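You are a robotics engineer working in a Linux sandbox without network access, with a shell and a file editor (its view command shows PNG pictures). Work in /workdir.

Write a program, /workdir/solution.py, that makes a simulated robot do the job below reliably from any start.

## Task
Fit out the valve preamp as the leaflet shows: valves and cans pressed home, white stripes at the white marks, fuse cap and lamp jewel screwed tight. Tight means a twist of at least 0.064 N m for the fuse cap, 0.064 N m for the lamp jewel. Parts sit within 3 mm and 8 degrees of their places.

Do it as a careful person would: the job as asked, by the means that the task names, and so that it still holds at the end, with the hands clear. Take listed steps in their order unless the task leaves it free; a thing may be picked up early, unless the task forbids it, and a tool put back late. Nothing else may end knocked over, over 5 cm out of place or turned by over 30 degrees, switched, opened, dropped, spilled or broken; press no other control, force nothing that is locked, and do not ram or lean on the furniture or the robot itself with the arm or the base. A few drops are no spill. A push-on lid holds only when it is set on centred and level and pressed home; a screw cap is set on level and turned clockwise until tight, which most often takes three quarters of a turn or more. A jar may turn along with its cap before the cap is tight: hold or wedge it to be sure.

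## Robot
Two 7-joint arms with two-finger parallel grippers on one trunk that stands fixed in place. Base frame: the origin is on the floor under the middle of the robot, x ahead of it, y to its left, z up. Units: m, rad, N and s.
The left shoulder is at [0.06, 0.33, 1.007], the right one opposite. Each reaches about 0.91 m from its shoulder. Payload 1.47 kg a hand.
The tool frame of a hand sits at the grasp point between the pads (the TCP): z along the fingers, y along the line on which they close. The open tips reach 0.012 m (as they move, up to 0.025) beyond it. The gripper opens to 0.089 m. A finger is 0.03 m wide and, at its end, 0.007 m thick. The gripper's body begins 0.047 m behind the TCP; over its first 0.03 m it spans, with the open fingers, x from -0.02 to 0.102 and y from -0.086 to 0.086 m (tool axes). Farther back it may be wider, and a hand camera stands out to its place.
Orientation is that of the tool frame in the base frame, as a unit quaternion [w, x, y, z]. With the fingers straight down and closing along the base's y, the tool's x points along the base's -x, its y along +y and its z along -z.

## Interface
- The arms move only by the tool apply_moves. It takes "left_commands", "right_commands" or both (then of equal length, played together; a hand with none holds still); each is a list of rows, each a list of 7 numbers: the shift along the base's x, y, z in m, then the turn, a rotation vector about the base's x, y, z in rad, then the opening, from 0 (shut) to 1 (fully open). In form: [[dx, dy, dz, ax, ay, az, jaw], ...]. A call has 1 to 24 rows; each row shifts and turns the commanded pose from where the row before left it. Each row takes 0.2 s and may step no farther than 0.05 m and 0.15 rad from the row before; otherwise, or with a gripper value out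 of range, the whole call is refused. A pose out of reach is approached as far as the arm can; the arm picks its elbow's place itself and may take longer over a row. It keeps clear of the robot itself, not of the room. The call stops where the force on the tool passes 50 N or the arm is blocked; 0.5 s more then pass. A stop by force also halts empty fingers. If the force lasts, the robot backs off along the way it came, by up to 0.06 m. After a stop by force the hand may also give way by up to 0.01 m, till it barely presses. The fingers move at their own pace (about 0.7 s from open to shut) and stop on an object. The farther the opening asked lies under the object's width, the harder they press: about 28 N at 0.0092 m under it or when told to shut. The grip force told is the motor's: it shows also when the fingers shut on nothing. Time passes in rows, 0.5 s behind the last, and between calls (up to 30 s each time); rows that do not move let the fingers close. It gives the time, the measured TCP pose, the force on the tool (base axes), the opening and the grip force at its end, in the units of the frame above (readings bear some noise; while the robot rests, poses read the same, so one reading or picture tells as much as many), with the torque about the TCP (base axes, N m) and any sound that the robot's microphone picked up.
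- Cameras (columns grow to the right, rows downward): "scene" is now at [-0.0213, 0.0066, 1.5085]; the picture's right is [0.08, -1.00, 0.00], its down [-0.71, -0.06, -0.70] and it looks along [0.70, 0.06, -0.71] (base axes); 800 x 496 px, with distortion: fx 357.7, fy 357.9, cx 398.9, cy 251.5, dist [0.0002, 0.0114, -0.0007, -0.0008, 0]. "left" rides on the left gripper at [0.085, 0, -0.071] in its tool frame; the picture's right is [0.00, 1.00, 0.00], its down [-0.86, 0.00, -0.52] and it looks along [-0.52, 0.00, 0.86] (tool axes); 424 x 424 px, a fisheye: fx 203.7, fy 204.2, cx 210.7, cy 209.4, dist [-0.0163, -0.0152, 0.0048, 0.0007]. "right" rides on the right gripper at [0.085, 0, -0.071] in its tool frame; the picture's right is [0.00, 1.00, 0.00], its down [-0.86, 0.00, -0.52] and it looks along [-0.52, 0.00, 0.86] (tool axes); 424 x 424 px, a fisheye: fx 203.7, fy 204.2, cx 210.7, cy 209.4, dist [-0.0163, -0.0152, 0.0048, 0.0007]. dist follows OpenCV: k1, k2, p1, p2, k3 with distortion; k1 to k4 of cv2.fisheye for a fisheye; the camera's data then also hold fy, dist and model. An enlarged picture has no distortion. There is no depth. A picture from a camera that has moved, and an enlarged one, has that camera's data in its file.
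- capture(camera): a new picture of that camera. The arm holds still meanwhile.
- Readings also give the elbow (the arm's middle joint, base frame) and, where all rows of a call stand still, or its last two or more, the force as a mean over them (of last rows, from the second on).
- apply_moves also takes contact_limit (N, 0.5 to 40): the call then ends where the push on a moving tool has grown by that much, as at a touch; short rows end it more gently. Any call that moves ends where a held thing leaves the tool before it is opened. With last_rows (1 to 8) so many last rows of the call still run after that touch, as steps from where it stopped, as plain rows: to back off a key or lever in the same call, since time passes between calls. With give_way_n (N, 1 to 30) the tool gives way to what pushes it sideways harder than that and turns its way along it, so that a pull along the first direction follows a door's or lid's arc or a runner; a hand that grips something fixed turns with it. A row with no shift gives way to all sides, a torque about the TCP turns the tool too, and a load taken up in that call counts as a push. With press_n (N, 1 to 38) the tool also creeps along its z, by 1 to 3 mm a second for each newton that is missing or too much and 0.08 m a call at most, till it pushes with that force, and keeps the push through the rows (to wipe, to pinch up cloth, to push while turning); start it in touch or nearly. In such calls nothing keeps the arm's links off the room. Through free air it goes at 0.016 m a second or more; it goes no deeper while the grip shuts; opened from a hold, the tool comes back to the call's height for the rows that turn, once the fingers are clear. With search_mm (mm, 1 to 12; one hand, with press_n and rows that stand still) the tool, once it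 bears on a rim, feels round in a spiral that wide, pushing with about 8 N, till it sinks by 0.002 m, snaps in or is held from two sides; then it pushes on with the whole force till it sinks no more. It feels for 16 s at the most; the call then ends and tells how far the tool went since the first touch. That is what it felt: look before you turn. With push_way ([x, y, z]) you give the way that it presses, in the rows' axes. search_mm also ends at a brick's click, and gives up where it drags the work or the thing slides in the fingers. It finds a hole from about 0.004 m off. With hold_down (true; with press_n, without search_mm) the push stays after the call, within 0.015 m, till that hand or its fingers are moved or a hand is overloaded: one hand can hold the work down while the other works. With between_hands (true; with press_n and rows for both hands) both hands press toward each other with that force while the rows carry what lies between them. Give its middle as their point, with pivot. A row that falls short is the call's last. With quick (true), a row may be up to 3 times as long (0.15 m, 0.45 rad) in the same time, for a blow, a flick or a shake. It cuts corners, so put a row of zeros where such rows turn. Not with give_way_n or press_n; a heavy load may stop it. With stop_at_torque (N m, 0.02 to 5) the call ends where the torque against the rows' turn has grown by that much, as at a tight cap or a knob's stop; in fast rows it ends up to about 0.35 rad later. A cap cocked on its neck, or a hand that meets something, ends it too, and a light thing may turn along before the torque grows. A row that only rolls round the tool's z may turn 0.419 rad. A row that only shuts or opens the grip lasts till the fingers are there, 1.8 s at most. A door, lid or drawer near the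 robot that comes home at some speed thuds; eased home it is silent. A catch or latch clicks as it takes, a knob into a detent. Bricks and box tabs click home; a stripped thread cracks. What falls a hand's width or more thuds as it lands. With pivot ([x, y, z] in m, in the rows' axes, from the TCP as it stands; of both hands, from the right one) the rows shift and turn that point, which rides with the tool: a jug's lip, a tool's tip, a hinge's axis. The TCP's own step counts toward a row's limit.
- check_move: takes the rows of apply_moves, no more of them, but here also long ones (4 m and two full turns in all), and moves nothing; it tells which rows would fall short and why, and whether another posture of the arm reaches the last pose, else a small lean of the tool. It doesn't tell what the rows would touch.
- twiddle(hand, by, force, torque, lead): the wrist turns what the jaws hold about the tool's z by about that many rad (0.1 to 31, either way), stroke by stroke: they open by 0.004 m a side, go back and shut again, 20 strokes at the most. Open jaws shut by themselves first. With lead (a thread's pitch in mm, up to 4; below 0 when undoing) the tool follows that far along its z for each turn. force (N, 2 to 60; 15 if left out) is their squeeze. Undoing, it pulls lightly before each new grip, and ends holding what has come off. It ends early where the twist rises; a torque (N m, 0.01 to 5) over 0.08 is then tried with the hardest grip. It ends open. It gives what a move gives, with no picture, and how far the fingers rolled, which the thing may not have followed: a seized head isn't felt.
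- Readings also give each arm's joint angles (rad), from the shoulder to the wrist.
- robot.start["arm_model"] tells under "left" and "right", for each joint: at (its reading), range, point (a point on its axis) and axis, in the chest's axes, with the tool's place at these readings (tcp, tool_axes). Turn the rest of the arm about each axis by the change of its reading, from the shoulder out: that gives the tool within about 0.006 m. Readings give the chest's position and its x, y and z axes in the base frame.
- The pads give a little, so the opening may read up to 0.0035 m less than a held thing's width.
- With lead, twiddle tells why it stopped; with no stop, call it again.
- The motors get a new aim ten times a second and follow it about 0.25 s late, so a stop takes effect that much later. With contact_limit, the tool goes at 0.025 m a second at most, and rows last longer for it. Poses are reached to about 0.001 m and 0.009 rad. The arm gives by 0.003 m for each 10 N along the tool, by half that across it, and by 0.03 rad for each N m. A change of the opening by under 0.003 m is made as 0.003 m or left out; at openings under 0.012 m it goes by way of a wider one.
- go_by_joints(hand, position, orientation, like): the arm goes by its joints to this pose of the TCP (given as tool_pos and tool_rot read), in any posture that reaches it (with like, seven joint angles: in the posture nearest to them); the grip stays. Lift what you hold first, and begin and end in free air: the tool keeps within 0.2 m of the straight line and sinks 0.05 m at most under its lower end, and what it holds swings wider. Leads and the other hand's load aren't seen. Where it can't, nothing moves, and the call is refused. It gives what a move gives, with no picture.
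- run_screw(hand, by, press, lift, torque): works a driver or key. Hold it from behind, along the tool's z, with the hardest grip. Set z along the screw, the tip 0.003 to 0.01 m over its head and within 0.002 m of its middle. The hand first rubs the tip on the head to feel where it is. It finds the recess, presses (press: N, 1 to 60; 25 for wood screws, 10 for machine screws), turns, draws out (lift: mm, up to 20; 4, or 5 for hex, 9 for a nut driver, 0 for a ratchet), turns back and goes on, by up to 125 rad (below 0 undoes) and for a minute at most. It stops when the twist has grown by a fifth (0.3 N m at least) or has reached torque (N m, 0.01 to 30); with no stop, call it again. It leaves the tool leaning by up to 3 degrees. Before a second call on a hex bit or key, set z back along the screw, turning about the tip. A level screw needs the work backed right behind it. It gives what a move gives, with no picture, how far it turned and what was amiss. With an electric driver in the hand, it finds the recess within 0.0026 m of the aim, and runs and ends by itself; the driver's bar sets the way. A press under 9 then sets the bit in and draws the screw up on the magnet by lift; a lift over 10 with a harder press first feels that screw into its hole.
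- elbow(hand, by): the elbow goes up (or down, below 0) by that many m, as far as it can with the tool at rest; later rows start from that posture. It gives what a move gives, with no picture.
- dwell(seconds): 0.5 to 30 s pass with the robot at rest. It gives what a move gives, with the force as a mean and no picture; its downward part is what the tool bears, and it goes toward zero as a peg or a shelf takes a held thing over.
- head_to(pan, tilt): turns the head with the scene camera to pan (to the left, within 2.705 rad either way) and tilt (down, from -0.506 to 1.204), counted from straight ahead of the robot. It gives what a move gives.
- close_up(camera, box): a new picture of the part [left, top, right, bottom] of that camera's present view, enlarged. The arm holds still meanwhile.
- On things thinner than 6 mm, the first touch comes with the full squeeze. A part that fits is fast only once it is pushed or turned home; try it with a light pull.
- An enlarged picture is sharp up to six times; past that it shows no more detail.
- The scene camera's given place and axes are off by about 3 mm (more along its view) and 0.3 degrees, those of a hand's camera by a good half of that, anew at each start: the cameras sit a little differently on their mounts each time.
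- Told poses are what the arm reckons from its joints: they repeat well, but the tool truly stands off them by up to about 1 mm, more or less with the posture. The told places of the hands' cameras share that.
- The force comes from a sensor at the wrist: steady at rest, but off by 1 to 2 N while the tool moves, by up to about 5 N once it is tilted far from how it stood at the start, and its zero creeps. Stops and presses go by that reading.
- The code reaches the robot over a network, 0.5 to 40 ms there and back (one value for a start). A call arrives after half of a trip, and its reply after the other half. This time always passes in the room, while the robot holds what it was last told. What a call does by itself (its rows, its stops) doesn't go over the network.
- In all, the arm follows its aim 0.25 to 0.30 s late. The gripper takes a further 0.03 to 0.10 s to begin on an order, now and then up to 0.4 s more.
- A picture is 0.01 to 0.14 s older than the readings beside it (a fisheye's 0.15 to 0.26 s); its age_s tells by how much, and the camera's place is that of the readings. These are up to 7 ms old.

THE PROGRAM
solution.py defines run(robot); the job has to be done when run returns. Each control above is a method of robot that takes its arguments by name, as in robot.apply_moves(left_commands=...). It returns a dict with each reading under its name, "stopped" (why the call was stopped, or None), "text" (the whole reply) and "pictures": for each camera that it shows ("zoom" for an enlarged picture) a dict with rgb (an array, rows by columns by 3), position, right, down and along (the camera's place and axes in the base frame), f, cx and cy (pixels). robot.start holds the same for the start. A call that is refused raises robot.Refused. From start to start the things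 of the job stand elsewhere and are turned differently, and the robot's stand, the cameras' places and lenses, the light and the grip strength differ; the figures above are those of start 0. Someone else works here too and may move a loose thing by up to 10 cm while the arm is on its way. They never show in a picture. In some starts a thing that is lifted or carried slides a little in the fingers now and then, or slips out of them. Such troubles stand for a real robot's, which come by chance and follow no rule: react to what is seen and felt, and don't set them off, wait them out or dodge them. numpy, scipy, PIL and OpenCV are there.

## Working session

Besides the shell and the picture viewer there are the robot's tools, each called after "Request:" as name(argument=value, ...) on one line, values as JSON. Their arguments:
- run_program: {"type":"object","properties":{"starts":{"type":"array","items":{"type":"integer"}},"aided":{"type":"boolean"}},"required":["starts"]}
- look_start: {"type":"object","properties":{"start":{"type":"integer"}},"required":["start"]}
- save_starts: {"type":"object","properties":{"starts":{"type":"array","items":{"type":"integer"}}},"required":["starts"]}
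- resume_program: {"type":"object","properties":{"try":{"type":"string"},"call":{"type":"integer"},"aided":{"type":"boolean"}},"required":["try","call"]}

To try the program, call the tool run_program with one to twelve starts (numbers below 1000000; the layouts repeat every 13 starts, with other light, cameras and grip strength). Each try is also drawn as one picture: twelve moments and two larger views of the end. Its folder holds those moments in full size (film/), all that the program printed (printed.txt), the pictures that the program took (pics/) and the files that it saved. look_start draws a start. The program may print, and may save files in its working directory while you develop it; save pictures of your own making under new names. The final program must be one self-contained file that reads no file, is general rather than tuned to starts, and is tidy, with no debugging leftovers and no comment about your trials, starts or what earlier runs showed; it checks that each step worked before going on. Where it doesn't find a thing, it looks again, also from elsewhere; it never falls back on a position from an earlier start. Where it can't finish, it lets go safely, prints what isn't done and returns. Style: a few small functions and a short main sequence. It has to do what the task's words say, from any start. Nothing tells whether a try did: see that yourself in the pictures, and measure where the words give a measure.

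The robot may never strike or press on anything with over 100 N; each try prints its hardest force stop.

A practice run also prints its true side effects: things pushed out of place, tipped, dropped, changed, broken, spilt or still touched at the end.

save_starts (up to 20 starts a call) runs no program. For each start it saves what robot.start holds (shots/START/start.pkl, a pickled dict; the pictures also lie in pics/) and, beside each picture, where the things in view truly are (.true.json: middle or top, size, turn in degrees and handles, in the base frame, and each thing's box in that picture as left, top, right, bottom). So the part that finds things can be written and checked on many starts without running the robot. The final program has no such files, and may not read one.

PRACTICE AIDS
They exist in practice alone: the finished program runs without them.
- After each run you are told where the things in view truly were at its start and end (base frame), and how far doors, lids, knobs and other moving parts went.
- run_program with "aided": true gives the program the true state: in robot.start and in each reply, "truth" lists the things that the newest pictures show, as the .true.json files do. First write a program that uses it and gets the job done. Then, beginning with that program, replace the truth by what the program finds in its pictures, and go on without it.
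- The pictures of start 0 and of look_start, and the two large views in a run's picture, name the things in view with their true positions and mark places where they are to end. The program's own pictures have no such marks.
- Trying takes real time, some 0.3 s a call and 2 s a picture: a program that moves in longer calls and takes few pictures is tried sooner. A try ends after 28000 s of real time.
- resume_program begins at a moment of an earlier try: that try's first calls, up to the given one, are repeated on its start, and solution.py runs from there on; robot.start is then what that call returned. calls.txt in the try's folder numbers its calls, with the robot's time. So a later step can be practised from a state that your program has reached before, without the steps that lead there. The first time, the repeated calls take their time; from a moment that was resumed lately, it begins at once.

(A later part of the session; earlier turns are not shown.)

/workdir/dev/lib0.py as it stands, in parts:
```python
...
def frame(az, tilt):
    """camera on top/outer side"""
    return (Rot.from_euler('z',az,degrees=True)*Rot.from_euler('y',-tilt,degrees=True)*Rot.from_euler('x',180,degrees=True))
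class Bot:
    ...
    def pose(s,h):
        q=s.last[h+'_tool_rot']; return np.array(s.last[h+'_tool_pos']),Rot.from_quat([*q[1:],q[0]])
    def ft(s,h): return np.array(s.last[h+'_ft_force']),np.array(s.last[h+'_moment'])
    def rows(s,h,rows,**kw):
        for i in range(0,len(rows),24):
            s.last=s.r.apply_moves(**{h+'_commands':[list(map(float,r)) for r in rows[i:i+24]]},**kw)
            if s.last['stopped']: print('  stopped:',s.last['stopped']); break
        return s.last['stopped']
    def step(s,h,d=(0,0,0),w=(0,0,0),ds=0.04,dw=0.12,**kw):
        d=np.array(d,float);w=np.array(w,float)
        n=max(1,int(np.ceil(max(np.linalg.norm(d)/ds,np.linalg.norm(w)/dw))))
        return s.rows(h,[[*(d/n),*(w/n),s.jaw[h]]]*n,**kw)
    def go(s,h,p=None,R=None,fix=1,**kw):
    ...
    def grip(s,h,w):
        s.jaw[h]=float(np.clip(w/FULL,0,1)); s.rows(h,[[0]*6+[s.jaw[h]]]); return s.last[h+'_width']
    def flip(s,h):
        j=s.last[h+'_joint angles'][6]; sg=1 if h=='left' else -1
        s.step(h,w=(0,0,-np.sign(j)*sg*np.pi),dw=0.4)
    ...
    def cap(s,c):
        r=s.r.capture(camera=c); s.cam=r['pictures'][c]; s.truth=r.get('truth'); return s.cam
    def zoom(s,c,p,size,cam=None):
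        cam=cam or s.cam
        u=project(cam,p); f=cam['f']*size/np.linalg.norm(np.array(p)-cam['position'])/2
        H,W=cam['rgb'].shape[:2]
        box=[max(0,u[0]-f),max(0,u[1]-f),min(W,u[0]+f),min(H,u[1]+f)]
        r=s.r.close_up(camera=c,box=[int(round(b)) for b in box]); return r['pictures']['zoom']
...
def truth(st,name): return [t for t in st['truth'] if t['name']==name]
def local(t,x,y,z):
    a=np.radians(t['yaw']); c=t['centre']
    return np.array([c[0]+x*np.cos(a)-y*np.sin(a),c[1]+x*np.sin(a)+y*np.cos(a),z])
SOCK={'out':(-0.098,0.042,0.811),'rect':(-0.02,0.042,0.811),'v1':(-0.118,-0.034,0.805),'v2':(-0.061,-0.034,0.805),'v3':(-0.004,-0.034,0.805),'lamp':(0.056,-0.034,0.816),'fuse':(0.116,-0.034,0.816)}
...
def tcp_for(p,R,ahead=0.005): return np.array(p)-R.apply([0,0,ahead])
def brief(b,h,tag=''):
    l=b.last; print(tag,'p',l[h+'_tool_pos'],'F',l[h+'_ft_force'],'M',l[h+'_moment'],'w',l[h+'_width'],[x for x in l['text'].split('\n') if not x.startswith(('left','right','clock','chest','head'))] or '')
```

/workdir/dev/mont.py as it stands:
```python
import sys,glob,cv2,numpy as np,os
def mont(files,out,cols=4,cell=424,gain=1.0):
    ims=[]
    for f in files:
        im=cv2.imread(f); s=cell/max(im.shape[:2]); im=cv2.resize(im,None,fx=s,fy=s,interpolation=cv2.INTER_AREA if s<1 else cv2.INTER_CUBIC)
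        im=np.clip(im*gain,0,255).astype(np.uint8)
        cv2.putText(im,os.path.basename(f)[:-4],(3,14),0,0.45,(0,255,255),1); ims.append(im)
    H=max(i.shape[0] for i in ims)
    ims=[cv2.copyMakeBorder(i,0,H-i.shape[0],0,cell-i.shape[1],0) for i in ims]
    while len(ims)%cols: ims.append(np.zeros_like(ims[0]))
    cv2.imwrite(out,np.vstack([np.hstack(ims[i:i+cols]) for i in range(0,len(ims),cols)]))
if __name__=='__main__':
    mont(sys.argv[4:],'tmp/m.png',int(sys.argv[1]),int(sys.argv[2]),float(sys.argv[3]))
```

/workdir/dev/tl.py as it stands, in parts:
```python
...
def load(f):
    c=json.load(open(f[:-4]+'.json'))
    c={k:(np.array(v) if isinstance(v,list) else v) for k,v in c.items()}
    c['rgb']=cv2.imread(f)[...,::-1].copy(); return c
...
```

```bash
cd /workdir; head -36 runs/005_start1/printed.txt | cut -c1-260; python3 dev/mont.py 4 424 1.3 $(ls runs/005_start1/pics/*.png | tail -n +4 | head -12)
```

```text
  fix [-0.0003  0.0013 -0.0005] [-0.0049 -0.0014  0.0066]
  stopped: stopped in row 4 (left hand): the arm was blocked; the commanded pose is now the measured one
side p [0.5334, 0.2958, 0.8564] F [0.1, 0.0, 0.4] M [-0.02, 0.03, -0.03] w 0.0887 ['the left forearm leant on something, up to 28 N', 'stops so far: 1', 'stopped in row 4 (left hand): the arm was blocked; the commanded pose is now the measured one']
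  fix [ 0.      0.0001 -0.0006] [ 0.0034  0.0031 -0.0029]
  fix [0.     0.0005 0.0002] [ 0.0018 -0.007  -0.0052]
  fix [ 0.0008 -0.0005  0.0009] [0.0032 0.0031 0.0012]
at p [0.7072, 0.2733, 0.8081] F [-0.2, 0.0, -0.1] M [0.0, -0.05, 0.0] w 0.0499 ['stops so far: 1']
grip p [0.7073, 0.2735, 0.8089] F [0.3, 0.1, -0.2] M [-0.01, 0.01, -0.01] w 0.0288 ['stops so far: 1']
up p [0.707, 0.2734, 0.8101] F [-0.1, 0.1, -0.6] M [-0.02, -0.01, -0.01] w 0.0288 ['stops so far: 1']
turn p [0.7073, 0.2737, 0.8105] F [0.0, 0.0, -0.7] M [-0.01, -0.01, -0.01] w 0.0288 ['stops so far: 1']
down p [0.7074, 0.2739, 0.8089] F [-0.4, 0.2, 0.8] M [-0.01, 0.02, -0.01] w 0.0288 ['stops so far: 1']
  stopped: stopped in row 10 (left hand): the arm was blocked (forearm on something outside); the commanded pose is now the measured one
  stopped: stopped in row 3 (left hand): the arm was blocked (forearm on something outside); the commanded pose is now the measured one
grip p [0.676, 0.2475, 0.8576] F [0.2, 0.1, 0.0] M [-0.02, 0.0, -0.03] w 0.0 ['hardest press of base, trunk or arm so far: 35 N', 'stops so far: 3']
lift p [0.676, 0.2476, 0.8624] F [0.1, 0.3, -0.1] M [-0.03, -0.03, -0.05] w 0.0 ['hardest press of base, trunk or arm so far: 35 N', 'stops so far: 3']
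lift p [0.6758, 0.2475, 0.8675] F [0.3, 0.0, -0.1] M [-0.01, 0.0, -0.01] w 0.0 ['hardest press of base, trunk or arm so far: 35 N', 'stops so far: 3']
lift p [0.676, 0.2478, 0.8725] F [0.1, 0.1, -0.1] M [-0.01, -0.03, -0.03] w 0.0 ['hardest press of base, trunk or arm so far: 35 N', 'stops so far: 3']
lift p [0.676, 0.2475, 0.8773] F [0.2, 0.2, -0.1] M [-0.04, 0.0, -0.04] w 0.0 ['hardest press of base, trunk or arm so far: 35 N', 'stops so far: 3']
  fix [ 0.0002 -0.0014 -0.0018] [-0.0043  0.0045 -0.0054]
over p [0.8502, 0.0506, 0.9038] F [0.2, 0.2, 0.3] M [-0.01, 0.05, -0.05] w 0.0 ['hardest press of base, trunk or arm so far: 35 N', 'stops so far: 3']
  fix [ 0.0003 -0.0001 -0.0009] [-0.0005 -0.0007 -0.0011]
dn p [0.8494, 0.0513, 0.8737] F [0.2, 0.1, 0.2] M [0.01, 0.03, -0.03] w 0.0 ['hardest press of base, trunk or arm so far: 35 N', 'stops so far: 3']
dn p [0.8494, 0.0512, 0.8727] F [0.1, -0.1, 0.2] M [0.01, 0.03, -0.01] w 0.0 ['hardest press of base, trunk or arm so far: 35 N', 'stops so far: 3']
dn p [0.8493, 0.0513, 0.8714] F [0.3, 0.0, 0.3] M [0.01, 0.05, -0.02] w 0.0 ['hardest press of base, trunk or arm so far: 35 N', 'stops so far: 3']
dn p [0.8493, 0.0512, 0.8704] F [0.1, 0.1, 0.2] M [-0.01, 0.02, -0.03] w 0.0 ['hardest press of base, trunk or arm so far: 35 N', 'stops so far: 3']
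dn p [0.8491, 0.0513, 0.8695] F [0.0, 0.0, 0.0] M [-0.01, -0.01, 0.0] w 0.0 ['hardest press of base, trunk or arm so far: 35 N', 'stops so far: 3']
dn p [0.8494, 0.0511, 0.8683] F [0.0, 0.1, 0.3] M [0.0, 0.02, -0.02] w 0.0 ['hardest press of base, trunk or arm so far: 35 N', 'stops so far: 3']
dn p [0.8493, 0.051, 0.8673] F [0.0, 0.1, 0.3] M [-0.01, 0.02, -0.02] w 0.0 ['hardest press of base, trunk or arm so far: 35 N', 'stops so far: 3']
dn p [0.8494, 0.0513, 0.866] F [0.0, -0.1, 0.1] M [0.0, -0.01, -0.01] w 0.0 ['hardest press of base, trunk or arm so far: 35 N', 'stops so far: 3']
dn p [0.8491, 0.0512, 0.865] F [0.3, -0.1, 0.0] M [0.01, 0.02, -0.01] w 0.0 ['hardest press of base, trunk or arm so far: 35 N', 'stops so far: 3']
dn p [0.8503, 0.0513, 0.864] F [-0.2, 0.2, 0.2] M [-0.02, -0.02, -0.02] w 0.0 ['hardest press of base, trunk or arm so far: 35 N', 'stops so far: 3']
dn p [0.8493, 0.0515, 0.8629] F [0.0, 0.0, 0.1] M [-0.01, -0.01, -0.02] w 0.0 ['hardest press of base, trunk or arm so far: 35 N', 'stops so far: 3']
dn p [0.8492, 0.0516, 0.862] F [0.0, -0.2, -0.1] M [0.0, -0.02, 0.0] w 0.0 ['hardest press of base, trunk or arm so far: 35 N', 'stops so far: 3']
dn p [0.8492, 0.0512, 0.8608] F [0.0, -0.1, 0.1] M [0.01, 0.0, 0.0] w 0.0 ['hardest press of base, trunk or arm so far: 35 N', 'stops so far: 3']
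dn p [0.8494, 0.0513, 0.8598] F [0.1, -0.1, 0.0] M [0.01, 0.0, 0.0] w 0.0 ['hardest press of base, trunk or arm so far: 35 N', 'stops so far: 3']
dn p [0.8495, 0.051, 0.8595] F [0.1, 0.4, 0.1] M [-0.03, 0.02, -0.05] w 0.0 ['hardest press of base, trunk or arm so far: 35 N', 'stops so far: 3']
```

View /workdir/tmp/m.png

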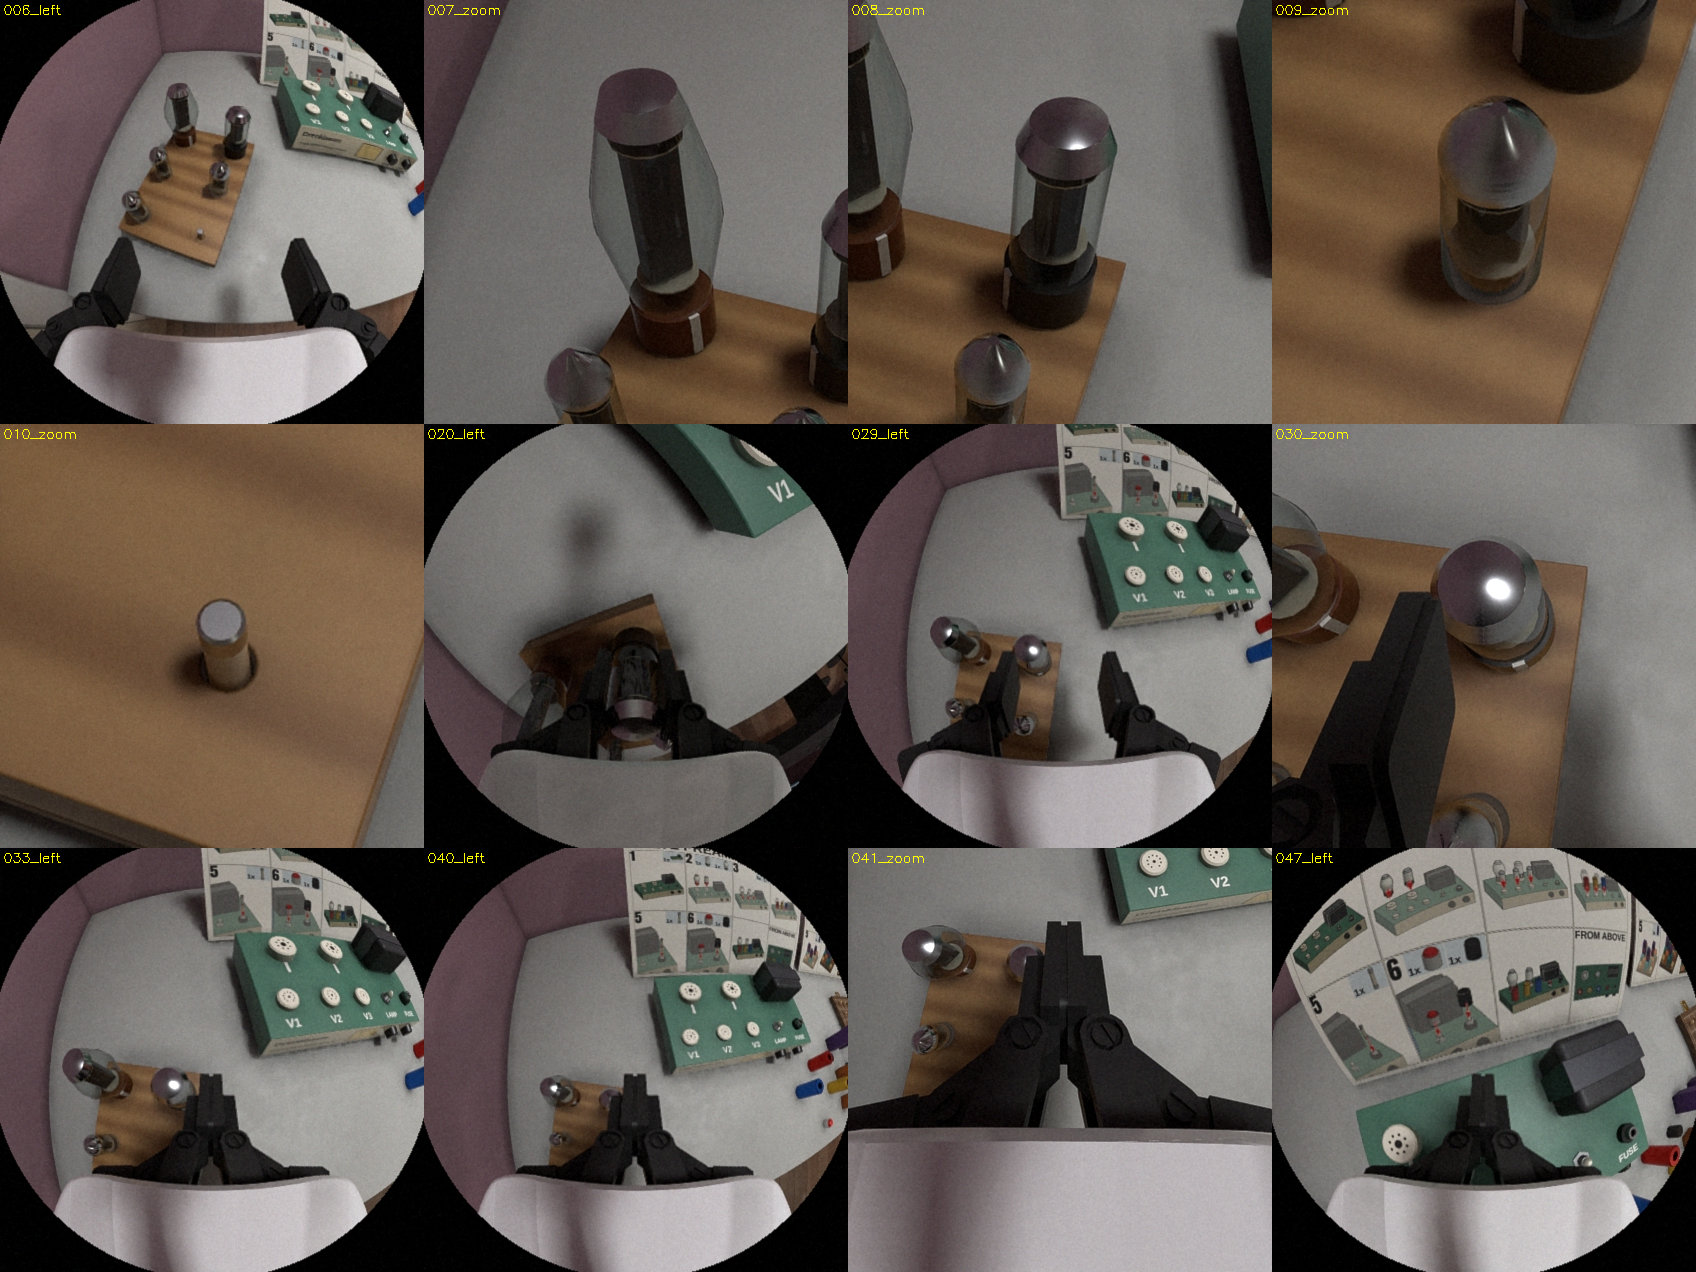

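View /workdir/runs/005_start1/film.png

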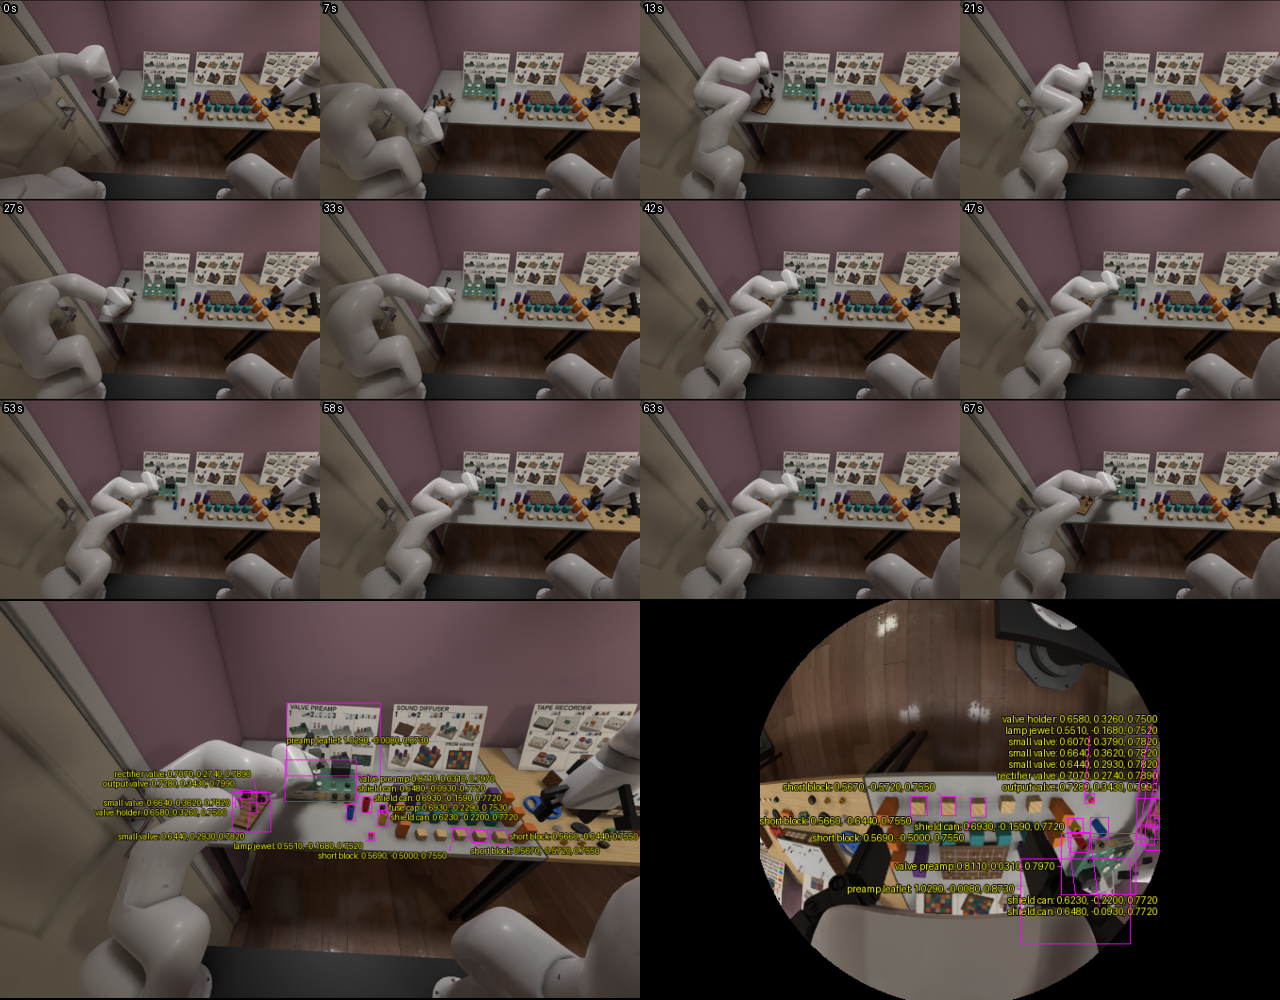

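```bash
cd /workdir; cat > dev/e3.py <<'EOF'
def run(robot):
    b=Bot(robot); st=robot.start
    h='right'
    def j(tag): print(tag,b.last[h+'_joint angles'],b.last[h+'_elbow'],b.last['clock'])
    b.flip(h); j('flip')
    p=np.array([0.707,-0.274,0.90])
    b.go(h,p,frame(0,0),fix=0); j('v')
    for t in (10,20,30,40,50,60,70,60,50,40,30): b.go(h,p,frame(0,t),fix=0); j(f'0,{t}')
    for t in (40,50,60): b.go(h,p,frame(0,t),fix=0); j(f'0,{t}')
    for k in range(3):
        b.rows(h,[[0]*6+[1]]*10); j('still')
    r=robot.elbow(hand=h,by=0.2); b.last=r; j('elb'); print(r['text'].split('\n')[-3:])
    for k in range(3):
        b.rows(h,[[0]*6+[1]]*10); j('still')
    for k in range(3):
        b.step(h,(0.01,0,0)); j('step')
    for a in (-10,-20,-30,-20,0,10,20,30): b.go(h,p,frame(a,60),fix=0); j(f'{a},60')
    print(robot.check_move(right_commands=[[0.3,0,0,0,0,0,1]])['text'])
    print(robot.check_move(right_commands=[[0.03,0,0,0,0,0,1]]))
EOF
cat dev/lib0.py dev/e3.py > solution.py
```

```text
(no output)
```

Request:
run_program(starts=[1])

```text
start 1: the program ran to its end; ended at 52 s after 36 calls; force stops 0; side effects: none; picture: runs/006_start1/film.png
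truly, at the start (base frame, m): valve preamp middle [0.811, 0.031, 0.797], turned -91.0 degrees; output valve middle [0.728, 0.343, 0.799], turned -52.0 degrees; rectifier valve middle [0.707, 0.274, 0.789], turned -157.0 degrees; small valve middle [0.644, 0.293, 0.782], turned -107.0 degrees; small valve middle [0.664, 0.362, 0.782], turned -107.0 degrees; small valve middle [0.607, 0.379, 0.782], turned -107.0 degrees; shield can middle [0.693, -0.159, 0.772], turned -103.0 degrees; shield can middle [0.623, -0.22, 0.772], turned -111.0 degrees; shield can middle [0.648, -0.093, 0.772], turned -101.0 degrees; fuse cap middle [0.693, -0.229, 0.753], turned -115.0 degrees; lamp jewel middle [0.551, -0.168, 0.752], turned -108.0 degrees; door lever middle [0.339, 0.522, 1.021], turned to -0.0 degrees (shut 0.0, open 40.0); short block middle [0.567, -0.572, 0.755], turned -92.0 degrees; short block middle [0.569, -0.5, 0.755], turned -88.0 degrees; short block middle [0.566, -0.644, 0.755], turned -94.0 degrees; valve holder middle [0.658, 0.326, 0.75], turned -107.0 degrees
truly, at the end (base frame, m): valve preamp middle [0.811, 0.031, 0.797], turned -91.0 degrees; fuse middle [0.586, 0.31, 0.761], turned -107.0 degrees; output valve middle [0.728, 0.343, 0.799], turned -52.0 degrees; rectifier valve middle [0.707, 0.274, 0.789], turned -157.0 degrees; small valve middle [0.644, 0.293, 0.782], turned -107.0 degrees; small valve middle [0.664, 0.362, 0.782], turned -107.0 degrees; small valve middle [0.607, 0.379, 0.782], turned -107.0 degrees; shield can middle [0.693, -0.159, 0.772], turned -103.0 degrees; shield can middle [0.623, -0.22, 0.772], turned -111.0 degrees; shield can middle [0.648, -0.093, 0.772], turned -101.0 degrees; fuse cap middle [0.693,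 -0.229, 0.753], turned -115.0 degrees; lamp jewel middle [0.551, -0.168, 0.752], turned -108.0 degrees; extra tall block middle [0.727, -0.278, 0.792], turned -94.0 degrees; extra tall block middle [0.722, -0.348, 0.792], turned -91.0 degrees; tall block middle [0.643, -0.282, 0.78], turned -87.0 degrees; medium block middle [0.646, -0.356, 0.767], turned -94.0 degrees
truly, parts that move: door lever turns from 0 (shut) to 40 (open) degrees: -0 at the start, -0 to -0 on the way, -0 at the end
359, -0.2159, 1.219] 14.4
0,50 [0.56, 0.483, -0.606, 2.143, -0.503, -0.34, 0.698] [0.224, -0.263, 1.2459] 15.5
0,40 [0.051, 0.386, -0.024, 2.047, -0.592, 0.014, 0.618] [0.219, -0.3231, 1.2591] 17.3
0,30 [-0.143, 0.401, 0.234, 1.932, -0.4, 0.312, 0.394] [0.2221, -0.341, 1.2569] 19.0
0,40 [0.031, 0.386, -0.007, 2.042, -0.606, 0.021, 0.627] [0.219, -0.325, 1.2591] 19.9
0,50 [0.604, 0.517, -0.7, 2.101, -0.719, -0.356, 0.923] [0.2268, -0.2561, 1.242] 21.6
0,60 [0.85, 0.717, -0.939, 2.189, -0.382, -0.651, 0.827] [0.2341, -0.1959, 1.207] 23.4
still [0.848, 0.717, -0.939, 2.189, -0.382, -0.653, 0.827] [0.235, -0.1961, 1.207] 25.9
still [0.848, 0.717, -0.939, 2.189, -0.382, -0.653, 0.827] [0.235, -0.1961, 1.207] 28.5
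still [0.848, 0.717, -0.939, 2.189, -0.382, -0.653, 0.827] [0.235, -0.1961, 1.207] 31.0
elb [0.536, 0.548, -0.478, 2.218, -0.028, -0.607, 0.293] [0.2379, -0.252, 1.2331] 32.3
['chest position: [0.0, 0.0, 1.007]', 'chest axes: [[1.0, 0.0, 0.0], [0.0, 1.0, 0.0], [0.0, 0.0, 1.0]]', 'head pan, tilt: [0.047, 0.801]']
still [0.538, 0.55, -0.48, 2.217, -0.028, -0.607, 0.295] [0.2379, -0.252, 1.2331] 34.9
still [0.538, 0.55, -0.48, 2.217, -0.028, -0.607, 0.295] [0.2379, -0.252, 1.2331] 37.4
still [0.538, 0.55, -0.48, 2.217, -0.028, -0.607, 0.295] [0.2379, -0.252, 1.2331] 40.0
step [0.518, 0.567, -0.469, 2.178, -0.038, -0.59, 0.304] [0.243, -0.253, 1.229] 40.7
step [0.503, 0.588, -0.459, 2.138, -0.047, -0.572, 0.312] [0.2478, -0.253, 1.225] 41.5
step [0.483, 0.609, -0.447, 2.098, -0.058, -0.555, 0.321] [0.2531, -0.254, 1.2199] 42.2
-10,60 [0.782, 0.62, -0.635, 2.187, 0.316, -0.52, 0.244] [0.227, -0.2079, 1.2212] 44.0
-20,60 [1.068, 0.789, -0.867, 2.11, 0.682, -0.344, 0.213] [0.207, -0.1462, 1.189] 45.0
-30,60 [1.304, 1.103, -1.157, 2.023, 0.913, -0.023, 0.361] [0.1781, -0.081, 1.1201] 46.2
-20,60 [1.073, 0.794, -0.862, 2.096, 0.745, -0.335, 0.161] [0.2061, -0.144, 1.1881] 47.1
0,60 [0.475, 0.538, -0.408, 2.218, -0.012, -0.616, 0.243] [0.2399, -0.261, 1.234] 48.3
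10,60 [0.222, 0.524, -0.279, 2.189, -0.396, -0.653, 0.351] [0.2489, -0.3021, 1.2351] 49.5
20,60 [0.012, 0.56, -0.169, 2.091, -0.77, -0.688, 0.471] [0.2601, -0.3359, 1.228] 50.5
30,60 [-0.155, 0.635, -0.087, 1.911, -1.173, -0.726, 0.67] [0.2729, -0.3681, 1.2119] 52.2
right hand would fall short: row 1 (row 1: the arm is stretched; short by 0.064 m and 0.0 rad; no clear posture reaches the last pose from here)
{'stopped': None, 'text': 'every row is in reach', 'every row is in reach': '', 'pictures': {}}
```

```bash
cd /workdir; cut -c1-400 $(ls -d runs/* | tail -1)/printed.txt | head -45
```

```text
flip [-0.469, -0.269, -0.096, 2.032, -0.028, 1.377, -0.564] [0.033, -0.3218, 1.3029] 2.2
v [-0.066, 0.689, 0.225, 1.269, -0.154, 1.194, 0.176] [0.2861, -0.3328, 1.2009] 5.9
0,10 [-0.093, 0.557, 0.23, 1.541, -0.166, 0.892, 0.183] [0.259, -0.336, 1.229] 7.6
0,20 [-0.086, 0.456, 0.202, 1.759, -0.22, 0.599, 0.25] [0.2351, -0.3351, 1.2478] 8.6
0,30 [-0.065, 0.393, 0.152, 1.946, -0.297, 0.293, 0.319] [0.22, -0.3318, 1.258] 9.5
0,40 [0.117, 0.387, -0.086, 2.058, -0.482, 0.0, 0.527] [0.218, -0.316, 1.259] 10.6
0,50 [0.527, 0.473, -0.564, 2.143, -0.478, -0.333, 0.656] [0.2241, -0.2668, 1.2481] 11.6
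0,60 [0.749, 0.644, -0.787, 2.201, -0.267, -0.623, 0.635] [0.2359, -0.2169, 1.219] 12.5
0,70 [0.785, 0.801, -0.806, 2.211, -0.065, -0.887, 0.609] [0.2541, -0.1899, 1.1851] 13.5
0,60 [0.752, 0.646, -0.785, 2.208, -0.253, -0.634, 0.621] [0.2359, -0.2159, 1.219] 14.4
0,50 [0.56, 0.483, -0.606, 2.143, -0.503, -0.34, 0.698] [0.224, -0.263, 1.2459] 15.5
0,40 [0.051, 0.386, -0.024, 2.047, -0.592, 0.014, 0.618] [0.219, -0.3231, 1.2591] 17.3
0,30 [-0.143, 0.401, 0.234, 1.932, -0.4, 0.312, 0.394] [0.2221, -0.341, 1.2569] 19.0
0,40 [0.031, 0.386, -0.007, 2.042, -0.606, 0.021, 0.627] [0.219, -0.325, 1.2591] 19.9
0,50 [0.604, 0.517, -0.7, 2.101, -0.719, -0.356, 0.923] [0.2268, -0.2561, 1.242] 21.6
0,60 [0.85, 0.717, -0.939, 2.189, -0.382, -0.651, 0.827] [0.2341, -0.1959, 1.207] 23.4
still [0.848, 0.717, -0.939, 2.189, -0.382, -0.653, 0.827] [0.235, -0.1961, 1.207] 25.9
still [0.848, 0.717, -0.939, 2.189, -0.382, -0.653, 0.827] [0.235, -0.1961, 1.207] 28.5
still [0.848, 0.717, -0.939, 2.189, -0.382, -0.653, 0.827] [0.235, -0.1961, 1.207] 31.0
elb [0.536, 0.548, -0.478, 2.218, -0.028, -0.607, 0.293] [0.2379, -0.252, 1.2331] 32.3
['chest position: [0.0, 0.0, 1.007]', 'chest axes: [[1.0, 0.0, 0.0], [0.0, 1.0, 0.0], [0.0, 0.0, 1.0]]', 'head pan, tilt: [0.047, 0.801]']
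still [0.538, 0.55, -0.48, 2.217, -0.028, -0.607, 0.295] [0.2379, -0.252, 1.2331] 34.9
still [0.538, 0.55, -0.48, 2.217, -0.028, -0.607, 0.295] [0.2379, -0.252, 1.2331] 37.4
still [0.538, 0.55, -0.48, 2.217, -0.028, -0.607, 0.295] [0.2379, -0.252, 1.2331] 40.0
step [0.518, 0.567, -0.469, 2.178, -0.038, -0.59, 0.304] [0.243, -0.253, 1.229] 40.7
step [0.503, 0.588, -0.459, 2.138, -0.047, -0.572, 0.312] [0.2478, -0.253, 1.225] 41.5
step [0.483, 0.609, -0.447, 2.098, -0.058, -0.555, 0.321] [0.2531, -0.254, 1.2199] 42.2
-10,60 [0.782, 0.62, -0.635, 2.187, 0.316, -0.52, 0.244] [0.227, -0.2079, 1.2212] 44.0
-20,60 [1.068, 0.789, -0.867, 2.11, 0.682, -0.344, 0.213] [0.207, -0.1462, 1.189] 45.0
-30,60 [1.304, 1.103, -1.157, 2.023, 0.913, -0.023, 0.361] [0.1781, -0.081, 1.1201] 46.2
-20,60 [1.073, 0.794, -0.862, 2.096, 0.745, -0.335, 0.161] [0.2061, -0.144, 1.1881] 47.1
0,60 [0.475, 0.538, -0.408, 2.218, -0.012, -0.616, 0.243] [0.2399, -0.261, 1.234] 48.3
10,60 [0.222, 0.524, -0.279, 2.189, -0.396, -0.653, 0.351] [0.2489, -0.3021, 1.2351] 49.5
20,60 [0.012, 0.56, -0.169, 2.091, -0.77, -0.688, 0.471] [0.2601, -0.3359, 1.228] 50.5
30,60 [-0.155, 0.635, -0.087, 1.911, -1.173, -0.726, 0.67] [0.2729, -0.3681, 1.2119] 52.2
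right hand would fall short: row 1 (row 1: the arm is stretched; short by 0.064 m and 0.0 rad; no clear posture reaches the last pose from here)
{'stopped': None, 'text': 'every row is in reach', 'every row is in reach': '', 'pictures': {}}
```

```bash
cd /workdir; cat > dev/lay.py <<'EOF'
import json,pickle,numpy as np
def layout(i):
    seen={}
    for c in ('scene','left','right'):
        for t in json.load(open(f'/workdir/shots/{i}/pics/000_{c}.true.json'))['things']:
            seen[(t['name'],tuple(t.get('centre')))]=t
    return list(seen.values())
def start(i): return pickle.load(open(f'/workdir/shots/{i}/start.pkl','rb'))
EOF
python3 - <<'EOF'
import sys; sys.path.insert(0,'dev')
from tl import *; from lay import *
def span(S,p,R):
    z=R.apply([0,0,1]); c=p-0.247*z-S; a=c@z; r=np.linalg.norm(c-a*z)
    return np.hypot(a,r-0.076)
S={'L':np.array([0.06,0.33,1.007]),'R':np.array([0.06,-0.33,1.007])}
H={'out':0.86,'rect':0.855,'v1':0.84,'v2':0.84,'v3':0.84,'lamp':0.825,'fuse':0.83}
for i in range(13):
    amp=[t for t in layout(i) if t['name']=='valve preamp'][0]; s=f'{i:2d} '
    for k,hs in (('out','L'),('rect','LR'),('v1','LR'),('v3','LR'),('lamp','R'),('fuse','R')):
        p=local(amp,*SOCK[k][:2],H[k])
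        for h in hs:
            az=np.degrees(np.arctan2(*(p-S[h])[1::-1]))
            ok=[t for t in range(0,91,2) if max(span(S[h],tcp_for(p+[0,0,dz],frame(az,t)),frame(az,t)) for dz in (0,0.05))<0.642]
            s+=f'{k}{h}:{ok[0] if ok else "--":>2}({az:3.0f}) '
    print(s)
EOF
```

```text
 0 outL:22(-16) rectL:26(-22) rectR:32( 25) v1L: 2(-16) v1R:30( 34) v3L:10(-25) v3R:14( 27) lampR: 6( 23) fuseR: 2( 19) 
 1 outL:28(-14) rectL:34(-19) rectR:50( 26) v1L:10(-14) v1R:42( 34) v3L:16(-22) v3R:24( 27) lampR:18( 23) fuseR:12( 19) 
 2 outL:34(-16) rectL:38(-21) rectR:44( 24) v1L:14(-15) v1R:44( 32) v3L:18(-24) v3R:22( 26) lampR:14( 22) fuseR: 6( 18) 
 3 outL:28(-20) rectL:34(-25) rectR:30( 22) v1L: 8(-20) v1R:22( 30) v3L:18(-28) v3R:10( 23) lampR: 4( 19) fuseR: 2( 14) 
 4 outL:36(-19) rectL:40(-24) rectR:34( 21) v1L:14(-19) v1R:32( 30) v3L:20(-27) v3R:14( 23) lampR: 8( 19) fuseR: 2( 15) 
 5 outL:26(-19) rectL:34(-24) rectR:30( 23) v1L: 6(-20) v1R:24( 31) v3L:16(-28) v3R:10( 24) lampR: 6( 19) fuseR: 2( 15) 
 6 outL:30(-18) rectL:42(-23) rectR:40( 22) v1L:10(-19) v1R:28( 30) v3L:24(-26) v3R:18( 23) lampR:14( 18) fuseR:14( 14) 
 7 outL:20(-15) rectL:26(-21) rectR:36( 26) v1L: 2(-16) v1R:30( 35) v3L:10(-24) v3R:16( 27) lampR:10( 23) fuseR: 6( 19) 
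 8 outL:30(-18) rectL:38(-24) rectR:36( 22) v1L:10(-19) v1R:30( 31) v3L:20(-27) v3R:16( 24) lampR:10( 19) fuseR: 6( 15) 
 9 outL:28(-17) rectL:36(-22) rectR:40( 24) v1L: 8(-17) v1R:30( 32) v3L:20(-25) v3R:18( 25) lampR:14( 21) fuseR:10( 16) 
10 outL:38(-18) rectL:54(-22) rectR:50( 21) v1L:16(-19) v1R:32( 29) v3L:32(-26) v3R:24( 22) lampR:20( 17) fuseR:18( 13) 
11 outL:42(-17) rectL:44(-23) rectR:44( 22) v1L:20(-16) v1R:48( 30) v3L:22(-24) v3R:22( 25) lampR:12( 21) fuseR: 6( 17) 
12 outL:36(-18) rectL:44(-23) rectR:40( 22) v1L:14(-19) v1R:32( 30) v3L:24(-26) v3R:18( 23) lampR:12( 18) fuseR:10( 14) 
```

```bash
cd /workdir; cat >> dev/lib0.py <<'EOF'
from scipy.optimize import least_squares
def rodr(k,a):
    K=np.array([[0,-k[2],k[1]],[k[2],0,-k[0]],[-k[1],k[0],0]]); return np.eye(3)+np.sin(a)*K+(1-np.cos(a))*K@K
def fk(m,q,chest):
    R=np.eye(3);t=np.array(chest,float);pts=[]
    for k,p,a in zip(m['axis'],np.array(m['point']),np.array(q)-m['at']):
        pts.append(R@p+t); r=rodr(np.array(k)/np.linalg.norm(k),a); t=t+R@(p-r@p); R=R@r
    return R@m['tcp']+t,R@np.array(m['tool_axes']).T,np.array(pts)
def ik(st,h,p,R):
    m=st['arm_model'][h]; M=R.as_matrix(); sg=1 if h=='left' else -1
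    def res(q):
        t,A,pts=fk(m,q,st['chest position'])
        return np.r_[(t-p)*100,(A-M).ravel()*20,0.1*q[2],0.1*q[4],0.02*q[6],5*np.maximum(0,sg*pts[3:5,1]-0.35)]
    q0=np.array([-sg*np.arctan2(p[1]-sg*0.33,p[0]-0.06),0.5,0,1.7,0,0.5,0]); lo,hi=np.array(m['range']).T
    s=least_squares(res,q0,bounds=(lo+0.1,hi-0.1)); return s.x,np.linalg.norm(s.fun[:12])/100,fk(m,s.x,st['chest position'])[2]
def jump(b,h,p,R):
    q,e,pts=ik(b.r.start if not hasattr(b,'st') else b.st,h,np.array(p),R); x=R.as_quat()
    b.last=b.r.go_by_joints(hand=h,position=[float(v) for v in p],orientation=[float(v) for v in (x[3],*x[:3])],like=[float(v) for v in q])
    print('jump',q,round(e,5),pts[3],'->',b.last[h+'_joint angles'],b.last[h+'_elbow'],b.pose(h)[0]-p,b.last['clock'],b.last['stopped'])
EOF
cat > dev/e2.py <<'EOF'
def run(robot):
    b=Bot(robot); st=robot.start
    amp=truth(st,'valve preamp')[0]; hold=truth(st,'valve holder')[0]
    h='left'
    b.flip(h)
    t=truth(st,'rectifier valve')[0]; p=np.array([*t['centre'][:2],0.803])
    need=amp['yaw']-t['yaw']; azp=-20; azk=0; pre=need-(azp-azk)
    R=frame(-pre/2,0); b.grip(h,0.05)
    jump(b,h,p+[0,0,0.08],R); b.go(h,tcp_for(p,R),R); brief(b,h,'at'); b.grip(h,0); brief(b,h,'grip')
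    b.step(h,(0,0,0.002)); brief(b,h,'up'); b.step(h,w=(0,0,np.radians(pre))); brief(b,h,'turn'); b.step(h,(0,0,-0.002)); brief(b,h,'down')
    b.grip(h,0.05); b.step(h,(0,0,0.09))
    R=frame(azk,40); jump(b,h,p+[-0.04,0,0.07],R); b.cap(h); b.zoom(h,t['centre'],0.12)
    b.go(h,tcp_for(p,R),R); b.grip(h,0); brief(b,h,'grip'); print(b.last[h+'_elbow']); b.cap(h)
    for i in range(2): b.step(h,(0,0,0.005)); brief(b,h,'lift')
    b.step(h,(0,0,0.10)); b.cap(h); b.zoom(h,b.pose(h)[0],0.1)
    s=local(amp,*SOCK['rect']); R=frame(azp,40)
    q=s+[0,0,0.803-0.746+0.004]
    jump(b,h,tcp_for(q,R)+[0,0,0.03],R); brief(b,h,'over'); b.go(h,tcp_for(q,R),R); b.cap(h); b.cap('scene'); b.zoom('scene',s,0.2)
    F0=b.ft(h)[0]
    for i in range(30):
        b.step(h,(0,0,-0.001)); brief(b,h,'dn')
        if b.ft(h)[0][2]-F0[2]>30: break
    b.grip(h,0.05); b.step(h,R.apply([0,0,-0.08])); b.cap(h); b.zoom(h,s,0.12)
    print([t for t in b.truth if 'rect' in t['name']])
EOF
cat dev/lib0.py dev/e2.py > solution.py
cat > dev/last.sh <<'EOF'
#!/bin/bash
ls -d /workdir/runs/* | sort -t/ -k4 -n | tail -${1:-1}
EOF
chmod +x dev/last.sh
```

```text
(no output)
```

Request:
run_program(starts=[1], aided=true)

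```text
start 1: the program ran to its end; ended at 53 s after 63 calls; force stops 0; side effects: none; picture: runs/007_start1/film.png
truly, at the start (base frame, m): valve preamp middle [0.811, 0.031, 0.797], turned -91.0 degrees; output valve middle [0.728, 0.343, 0.799], turned -52.0 degrees; rectifier valve middle [0.707, 0.274, 0.789], turned -157.0 degrees; small valve middle [0.644, 0.293, 0.782], turned -107.0 degrees; small valve middle [0.664, 0.362, 0.782], turned -107.0 degrees; small valve middle [0.607, 0.379, 0.782], turned -107.0 degrees; shield can middle [0.693, -0.159, 0.772], turned -103.0 degrees; shield can middle [0.623, -0.22, 0.772], turned -111.0 degrees; shield can middle [0.648, -0.093, 0.772], turned -101.0 degrees; fuse cap middle [0.693, -0.229, 0.753], turned -115.0 degrees; lamp jewel middle [0.551, -0.168, 0.752], turned -108.0 degrees; door lever middle [0.339, 0.522, 1.021], turned to -0.0 degrees (shut 0.0, open 40.0); short block middle [0.567, -0.572, 0.755], turned -92.0 degrees; short block middle [0.569, -0.5, 0.755], turned -88.0 degrees; short block middle [0.566, -0.644, 0.755], turned -94.0 degrees; valve holder middle [0.658, 0.326, 0.75], turned -107.0 degrees
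truly, at the end (base frame, m): valve preamp middle [0.811, 0.031, 0.797], turned -91.0 degrees; output valve middle [0.727, 0.343, 0.799], turned -52.0 degrees; rectifier valve middle [0.854, 0.051, 0.845], turned -90.0 degrees; small valve middle [0.643, 0.293, 0.782], turned -107.0 degrees; small valve middle [0.664, 0.362, 0.782], turned -107.0 degrees; small valve middle [0.606, 0.379, 0.782], turned -107.0 degrees; shield can middle [0.693, -0.159, 0.772], turned -103.0 degrees; shield can middle [0.623, -0.22, 0.772], turned -111.0 degrees; shield can middle [0.648, -0.093, 0.772], turned -101.0 degrees; fuse cap middle [0.693, -0.229, 0.753], turned -115.0 degrees; lamp jewel middle [0.551, -0.168, 0.752], turned -108.0 degrees; preamp leaflet middle [1.029, -0.008, 0.873], turned -94.0 degrees; valve holder middle [0.657, 0.326, 0.75], turned -107.0 degrees; short block middle [0.567, -0.572, 0.755], turned -92.0 degrees; short block middle [0.569, -0.5, 0.755], turned -88.0 degrees; short block middle [0.566, -0.644, 0.755], turned -94.0 degrees
truly, parts that move: door lever turns from 0 (shut) to 40 (open) degrees: -0 at the start, -0 to -0 on the way, -0 at the end
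 -0.01] w 0.0288 
dn p [0.8508, 0.0515, 0.8731] F [0.4, 0.0, -0.8] M [-0.03, 0.0, -0.03] w 0.0288 
dn p [0.8507, 0.0515, 0.8731] F [0.4, 0.3, -0.4] M [-0.05, 0.02, -0.05] w 0.0288 
dn p [0.8508, 0.0515, 0.8718] F [0.1, 0.1, -0.4] M [-0.02, -0.01, -0.03] w 0.0288 
dn p [0.8509, 0.0515, 0.8706] F [0.2, 0.1, -0.4] M [-0.03, 0.01, -0.03] w 0.0288 
dn p [0.8508, 0.0514, 0.8694] F [0.1, 0.0, -0.4] M [-0.01, 0.0, -0.01] w 0.0288 
dn p [0.8507, 0.0516, 0.8686] F [-0.5, 0.4, 0.6] M [0.03, 0.07, -0.02] w 0.0288 
dn p [0.8506, 0.0518, 0.8684] F [-0.8, 0.6, 1.3] M [0.01, 0.04, -0.02] w 0.0288 
dn p [0.8505, 0.0517, 0.8682] F [-1.1, 1.6, 2.1] M [0.09, 0.02, 0.01] w 0.0288 
dn p [0.8501, 0.0521, 0.8677] F [-1.4, 1.6, 3.2] M [0.06, 0.09, -0.02] w 0.0288 
dn p [0.85, 0.052, 0.8677] F [-2.1, 2.4, 4.1] M [0.11, 0.07, 0.0] w 0.0288 
dn p [0.8499, 0.052, 0.8676] F [-2.3, 2.7, 5.1] M [0.11, 0.13, -0.01] w 0.0288 
dn p [0.8499, 0.052, 0.8676] F [-2.8, 3.0, 5.8] M [0.1, 0.12, -0.02] w 0.0288 
dn p [0.8496, 0.0521, 0.8672] F [-4.3, 3.4, 6.4] M [0.18, 0.3, -0.02] w 0.0288 
dn p [0.8497, 0.0521, 0.867] F [-5.3, 3.5, 7.2] M [0.17, 0.3, -0.02] w 0.0288 
dn p [0.8498, 0.0521, 0.8668] F [-5.8, 4.0, 8.2] M [0.16, 0.35, -0.04] w 0.0288 
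dn p [0.8495, 0.0519, 0.8633] F [-4.5, 3.1, 5.9] M [0.17, 0.26, 0.0] w 0.0288 
dn p [0.8495, 0.0519, 0.8633] F [-5.2, 3.4, 6.5] M [0.17, 0.28, -0.01] w 0.0288 
dn p [0.8495, 0.0519, 0.8633] F [-5.6, 3.6, 7.4] M [0.18, 0.31, -0.02] w 0.0288 
dn p [0.8496, 0.0519, 0.8633] F [-6.2, 3.6, 8.3] M [0.22, 0.35, 0.0] w 0.0288 
dn p [0.8496, 0.0519, 0.8632] F [-6.8, 3.8, 9.3] M [0.22, 0.39, 0.0] w 0.0288 
dn p [0.8496, 0.0519, 0.8631] F [-7.2, 4.2, 10.0] M [0.21, 0.41, -0.01] w 0.0288 
dn p [0.8496, 0.0519, 0.8629] F [-7.7, 4.2, 10.9] M [0.24, 0.43, -0.01] w 0.0288 
dn p [0.8497, 0.0519, 0.8628] F [-7.9, 4.5, 11.6] M [0.23, 0.47, -0.02] w 0.0288 
dn p [0.8495, 0.0521, 0.8627] F [-6.4, 4.1, 12.2] M [0.22, 0.38, -0.02] w 0.0288 
dn p [0.8499, 0.052, 0.8625] F [-8.3, 4.4, 12.8] M [0.24, 0.44, 0.01] w 0.0288 
dn p [0.8498, 0.052, 0.8624] F [-7.3, 4.5, 13.7] M [0.23, 0.4, -0.01] w 0.0288 
dn p [0.8499, 0.052, 0.8624] F [-7.2, 4.2, 13.7] M [0.25, 0.39, 0.01] w 0.0288 
dn p [0.8499, 0.052, 0.8623] F [-7.6, 4.5, 14.5] M [0.24, 0.39, 0.0] w 0.0288 
dn p [0.8504, 0.0519, 0.862] F [-7.6, 4.4, 14.9] M [0.25, 0.38, 0.01] w 0.0288 
[{'name': 'rectifier valve', 'centre': [0.854, 0.051, 0.845], 'size': [0.032, 0.032, 0.086], 'yaw': -90.0, 'tilt': 3, 'foot_top_z': [0.801, 0.889]}]
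```

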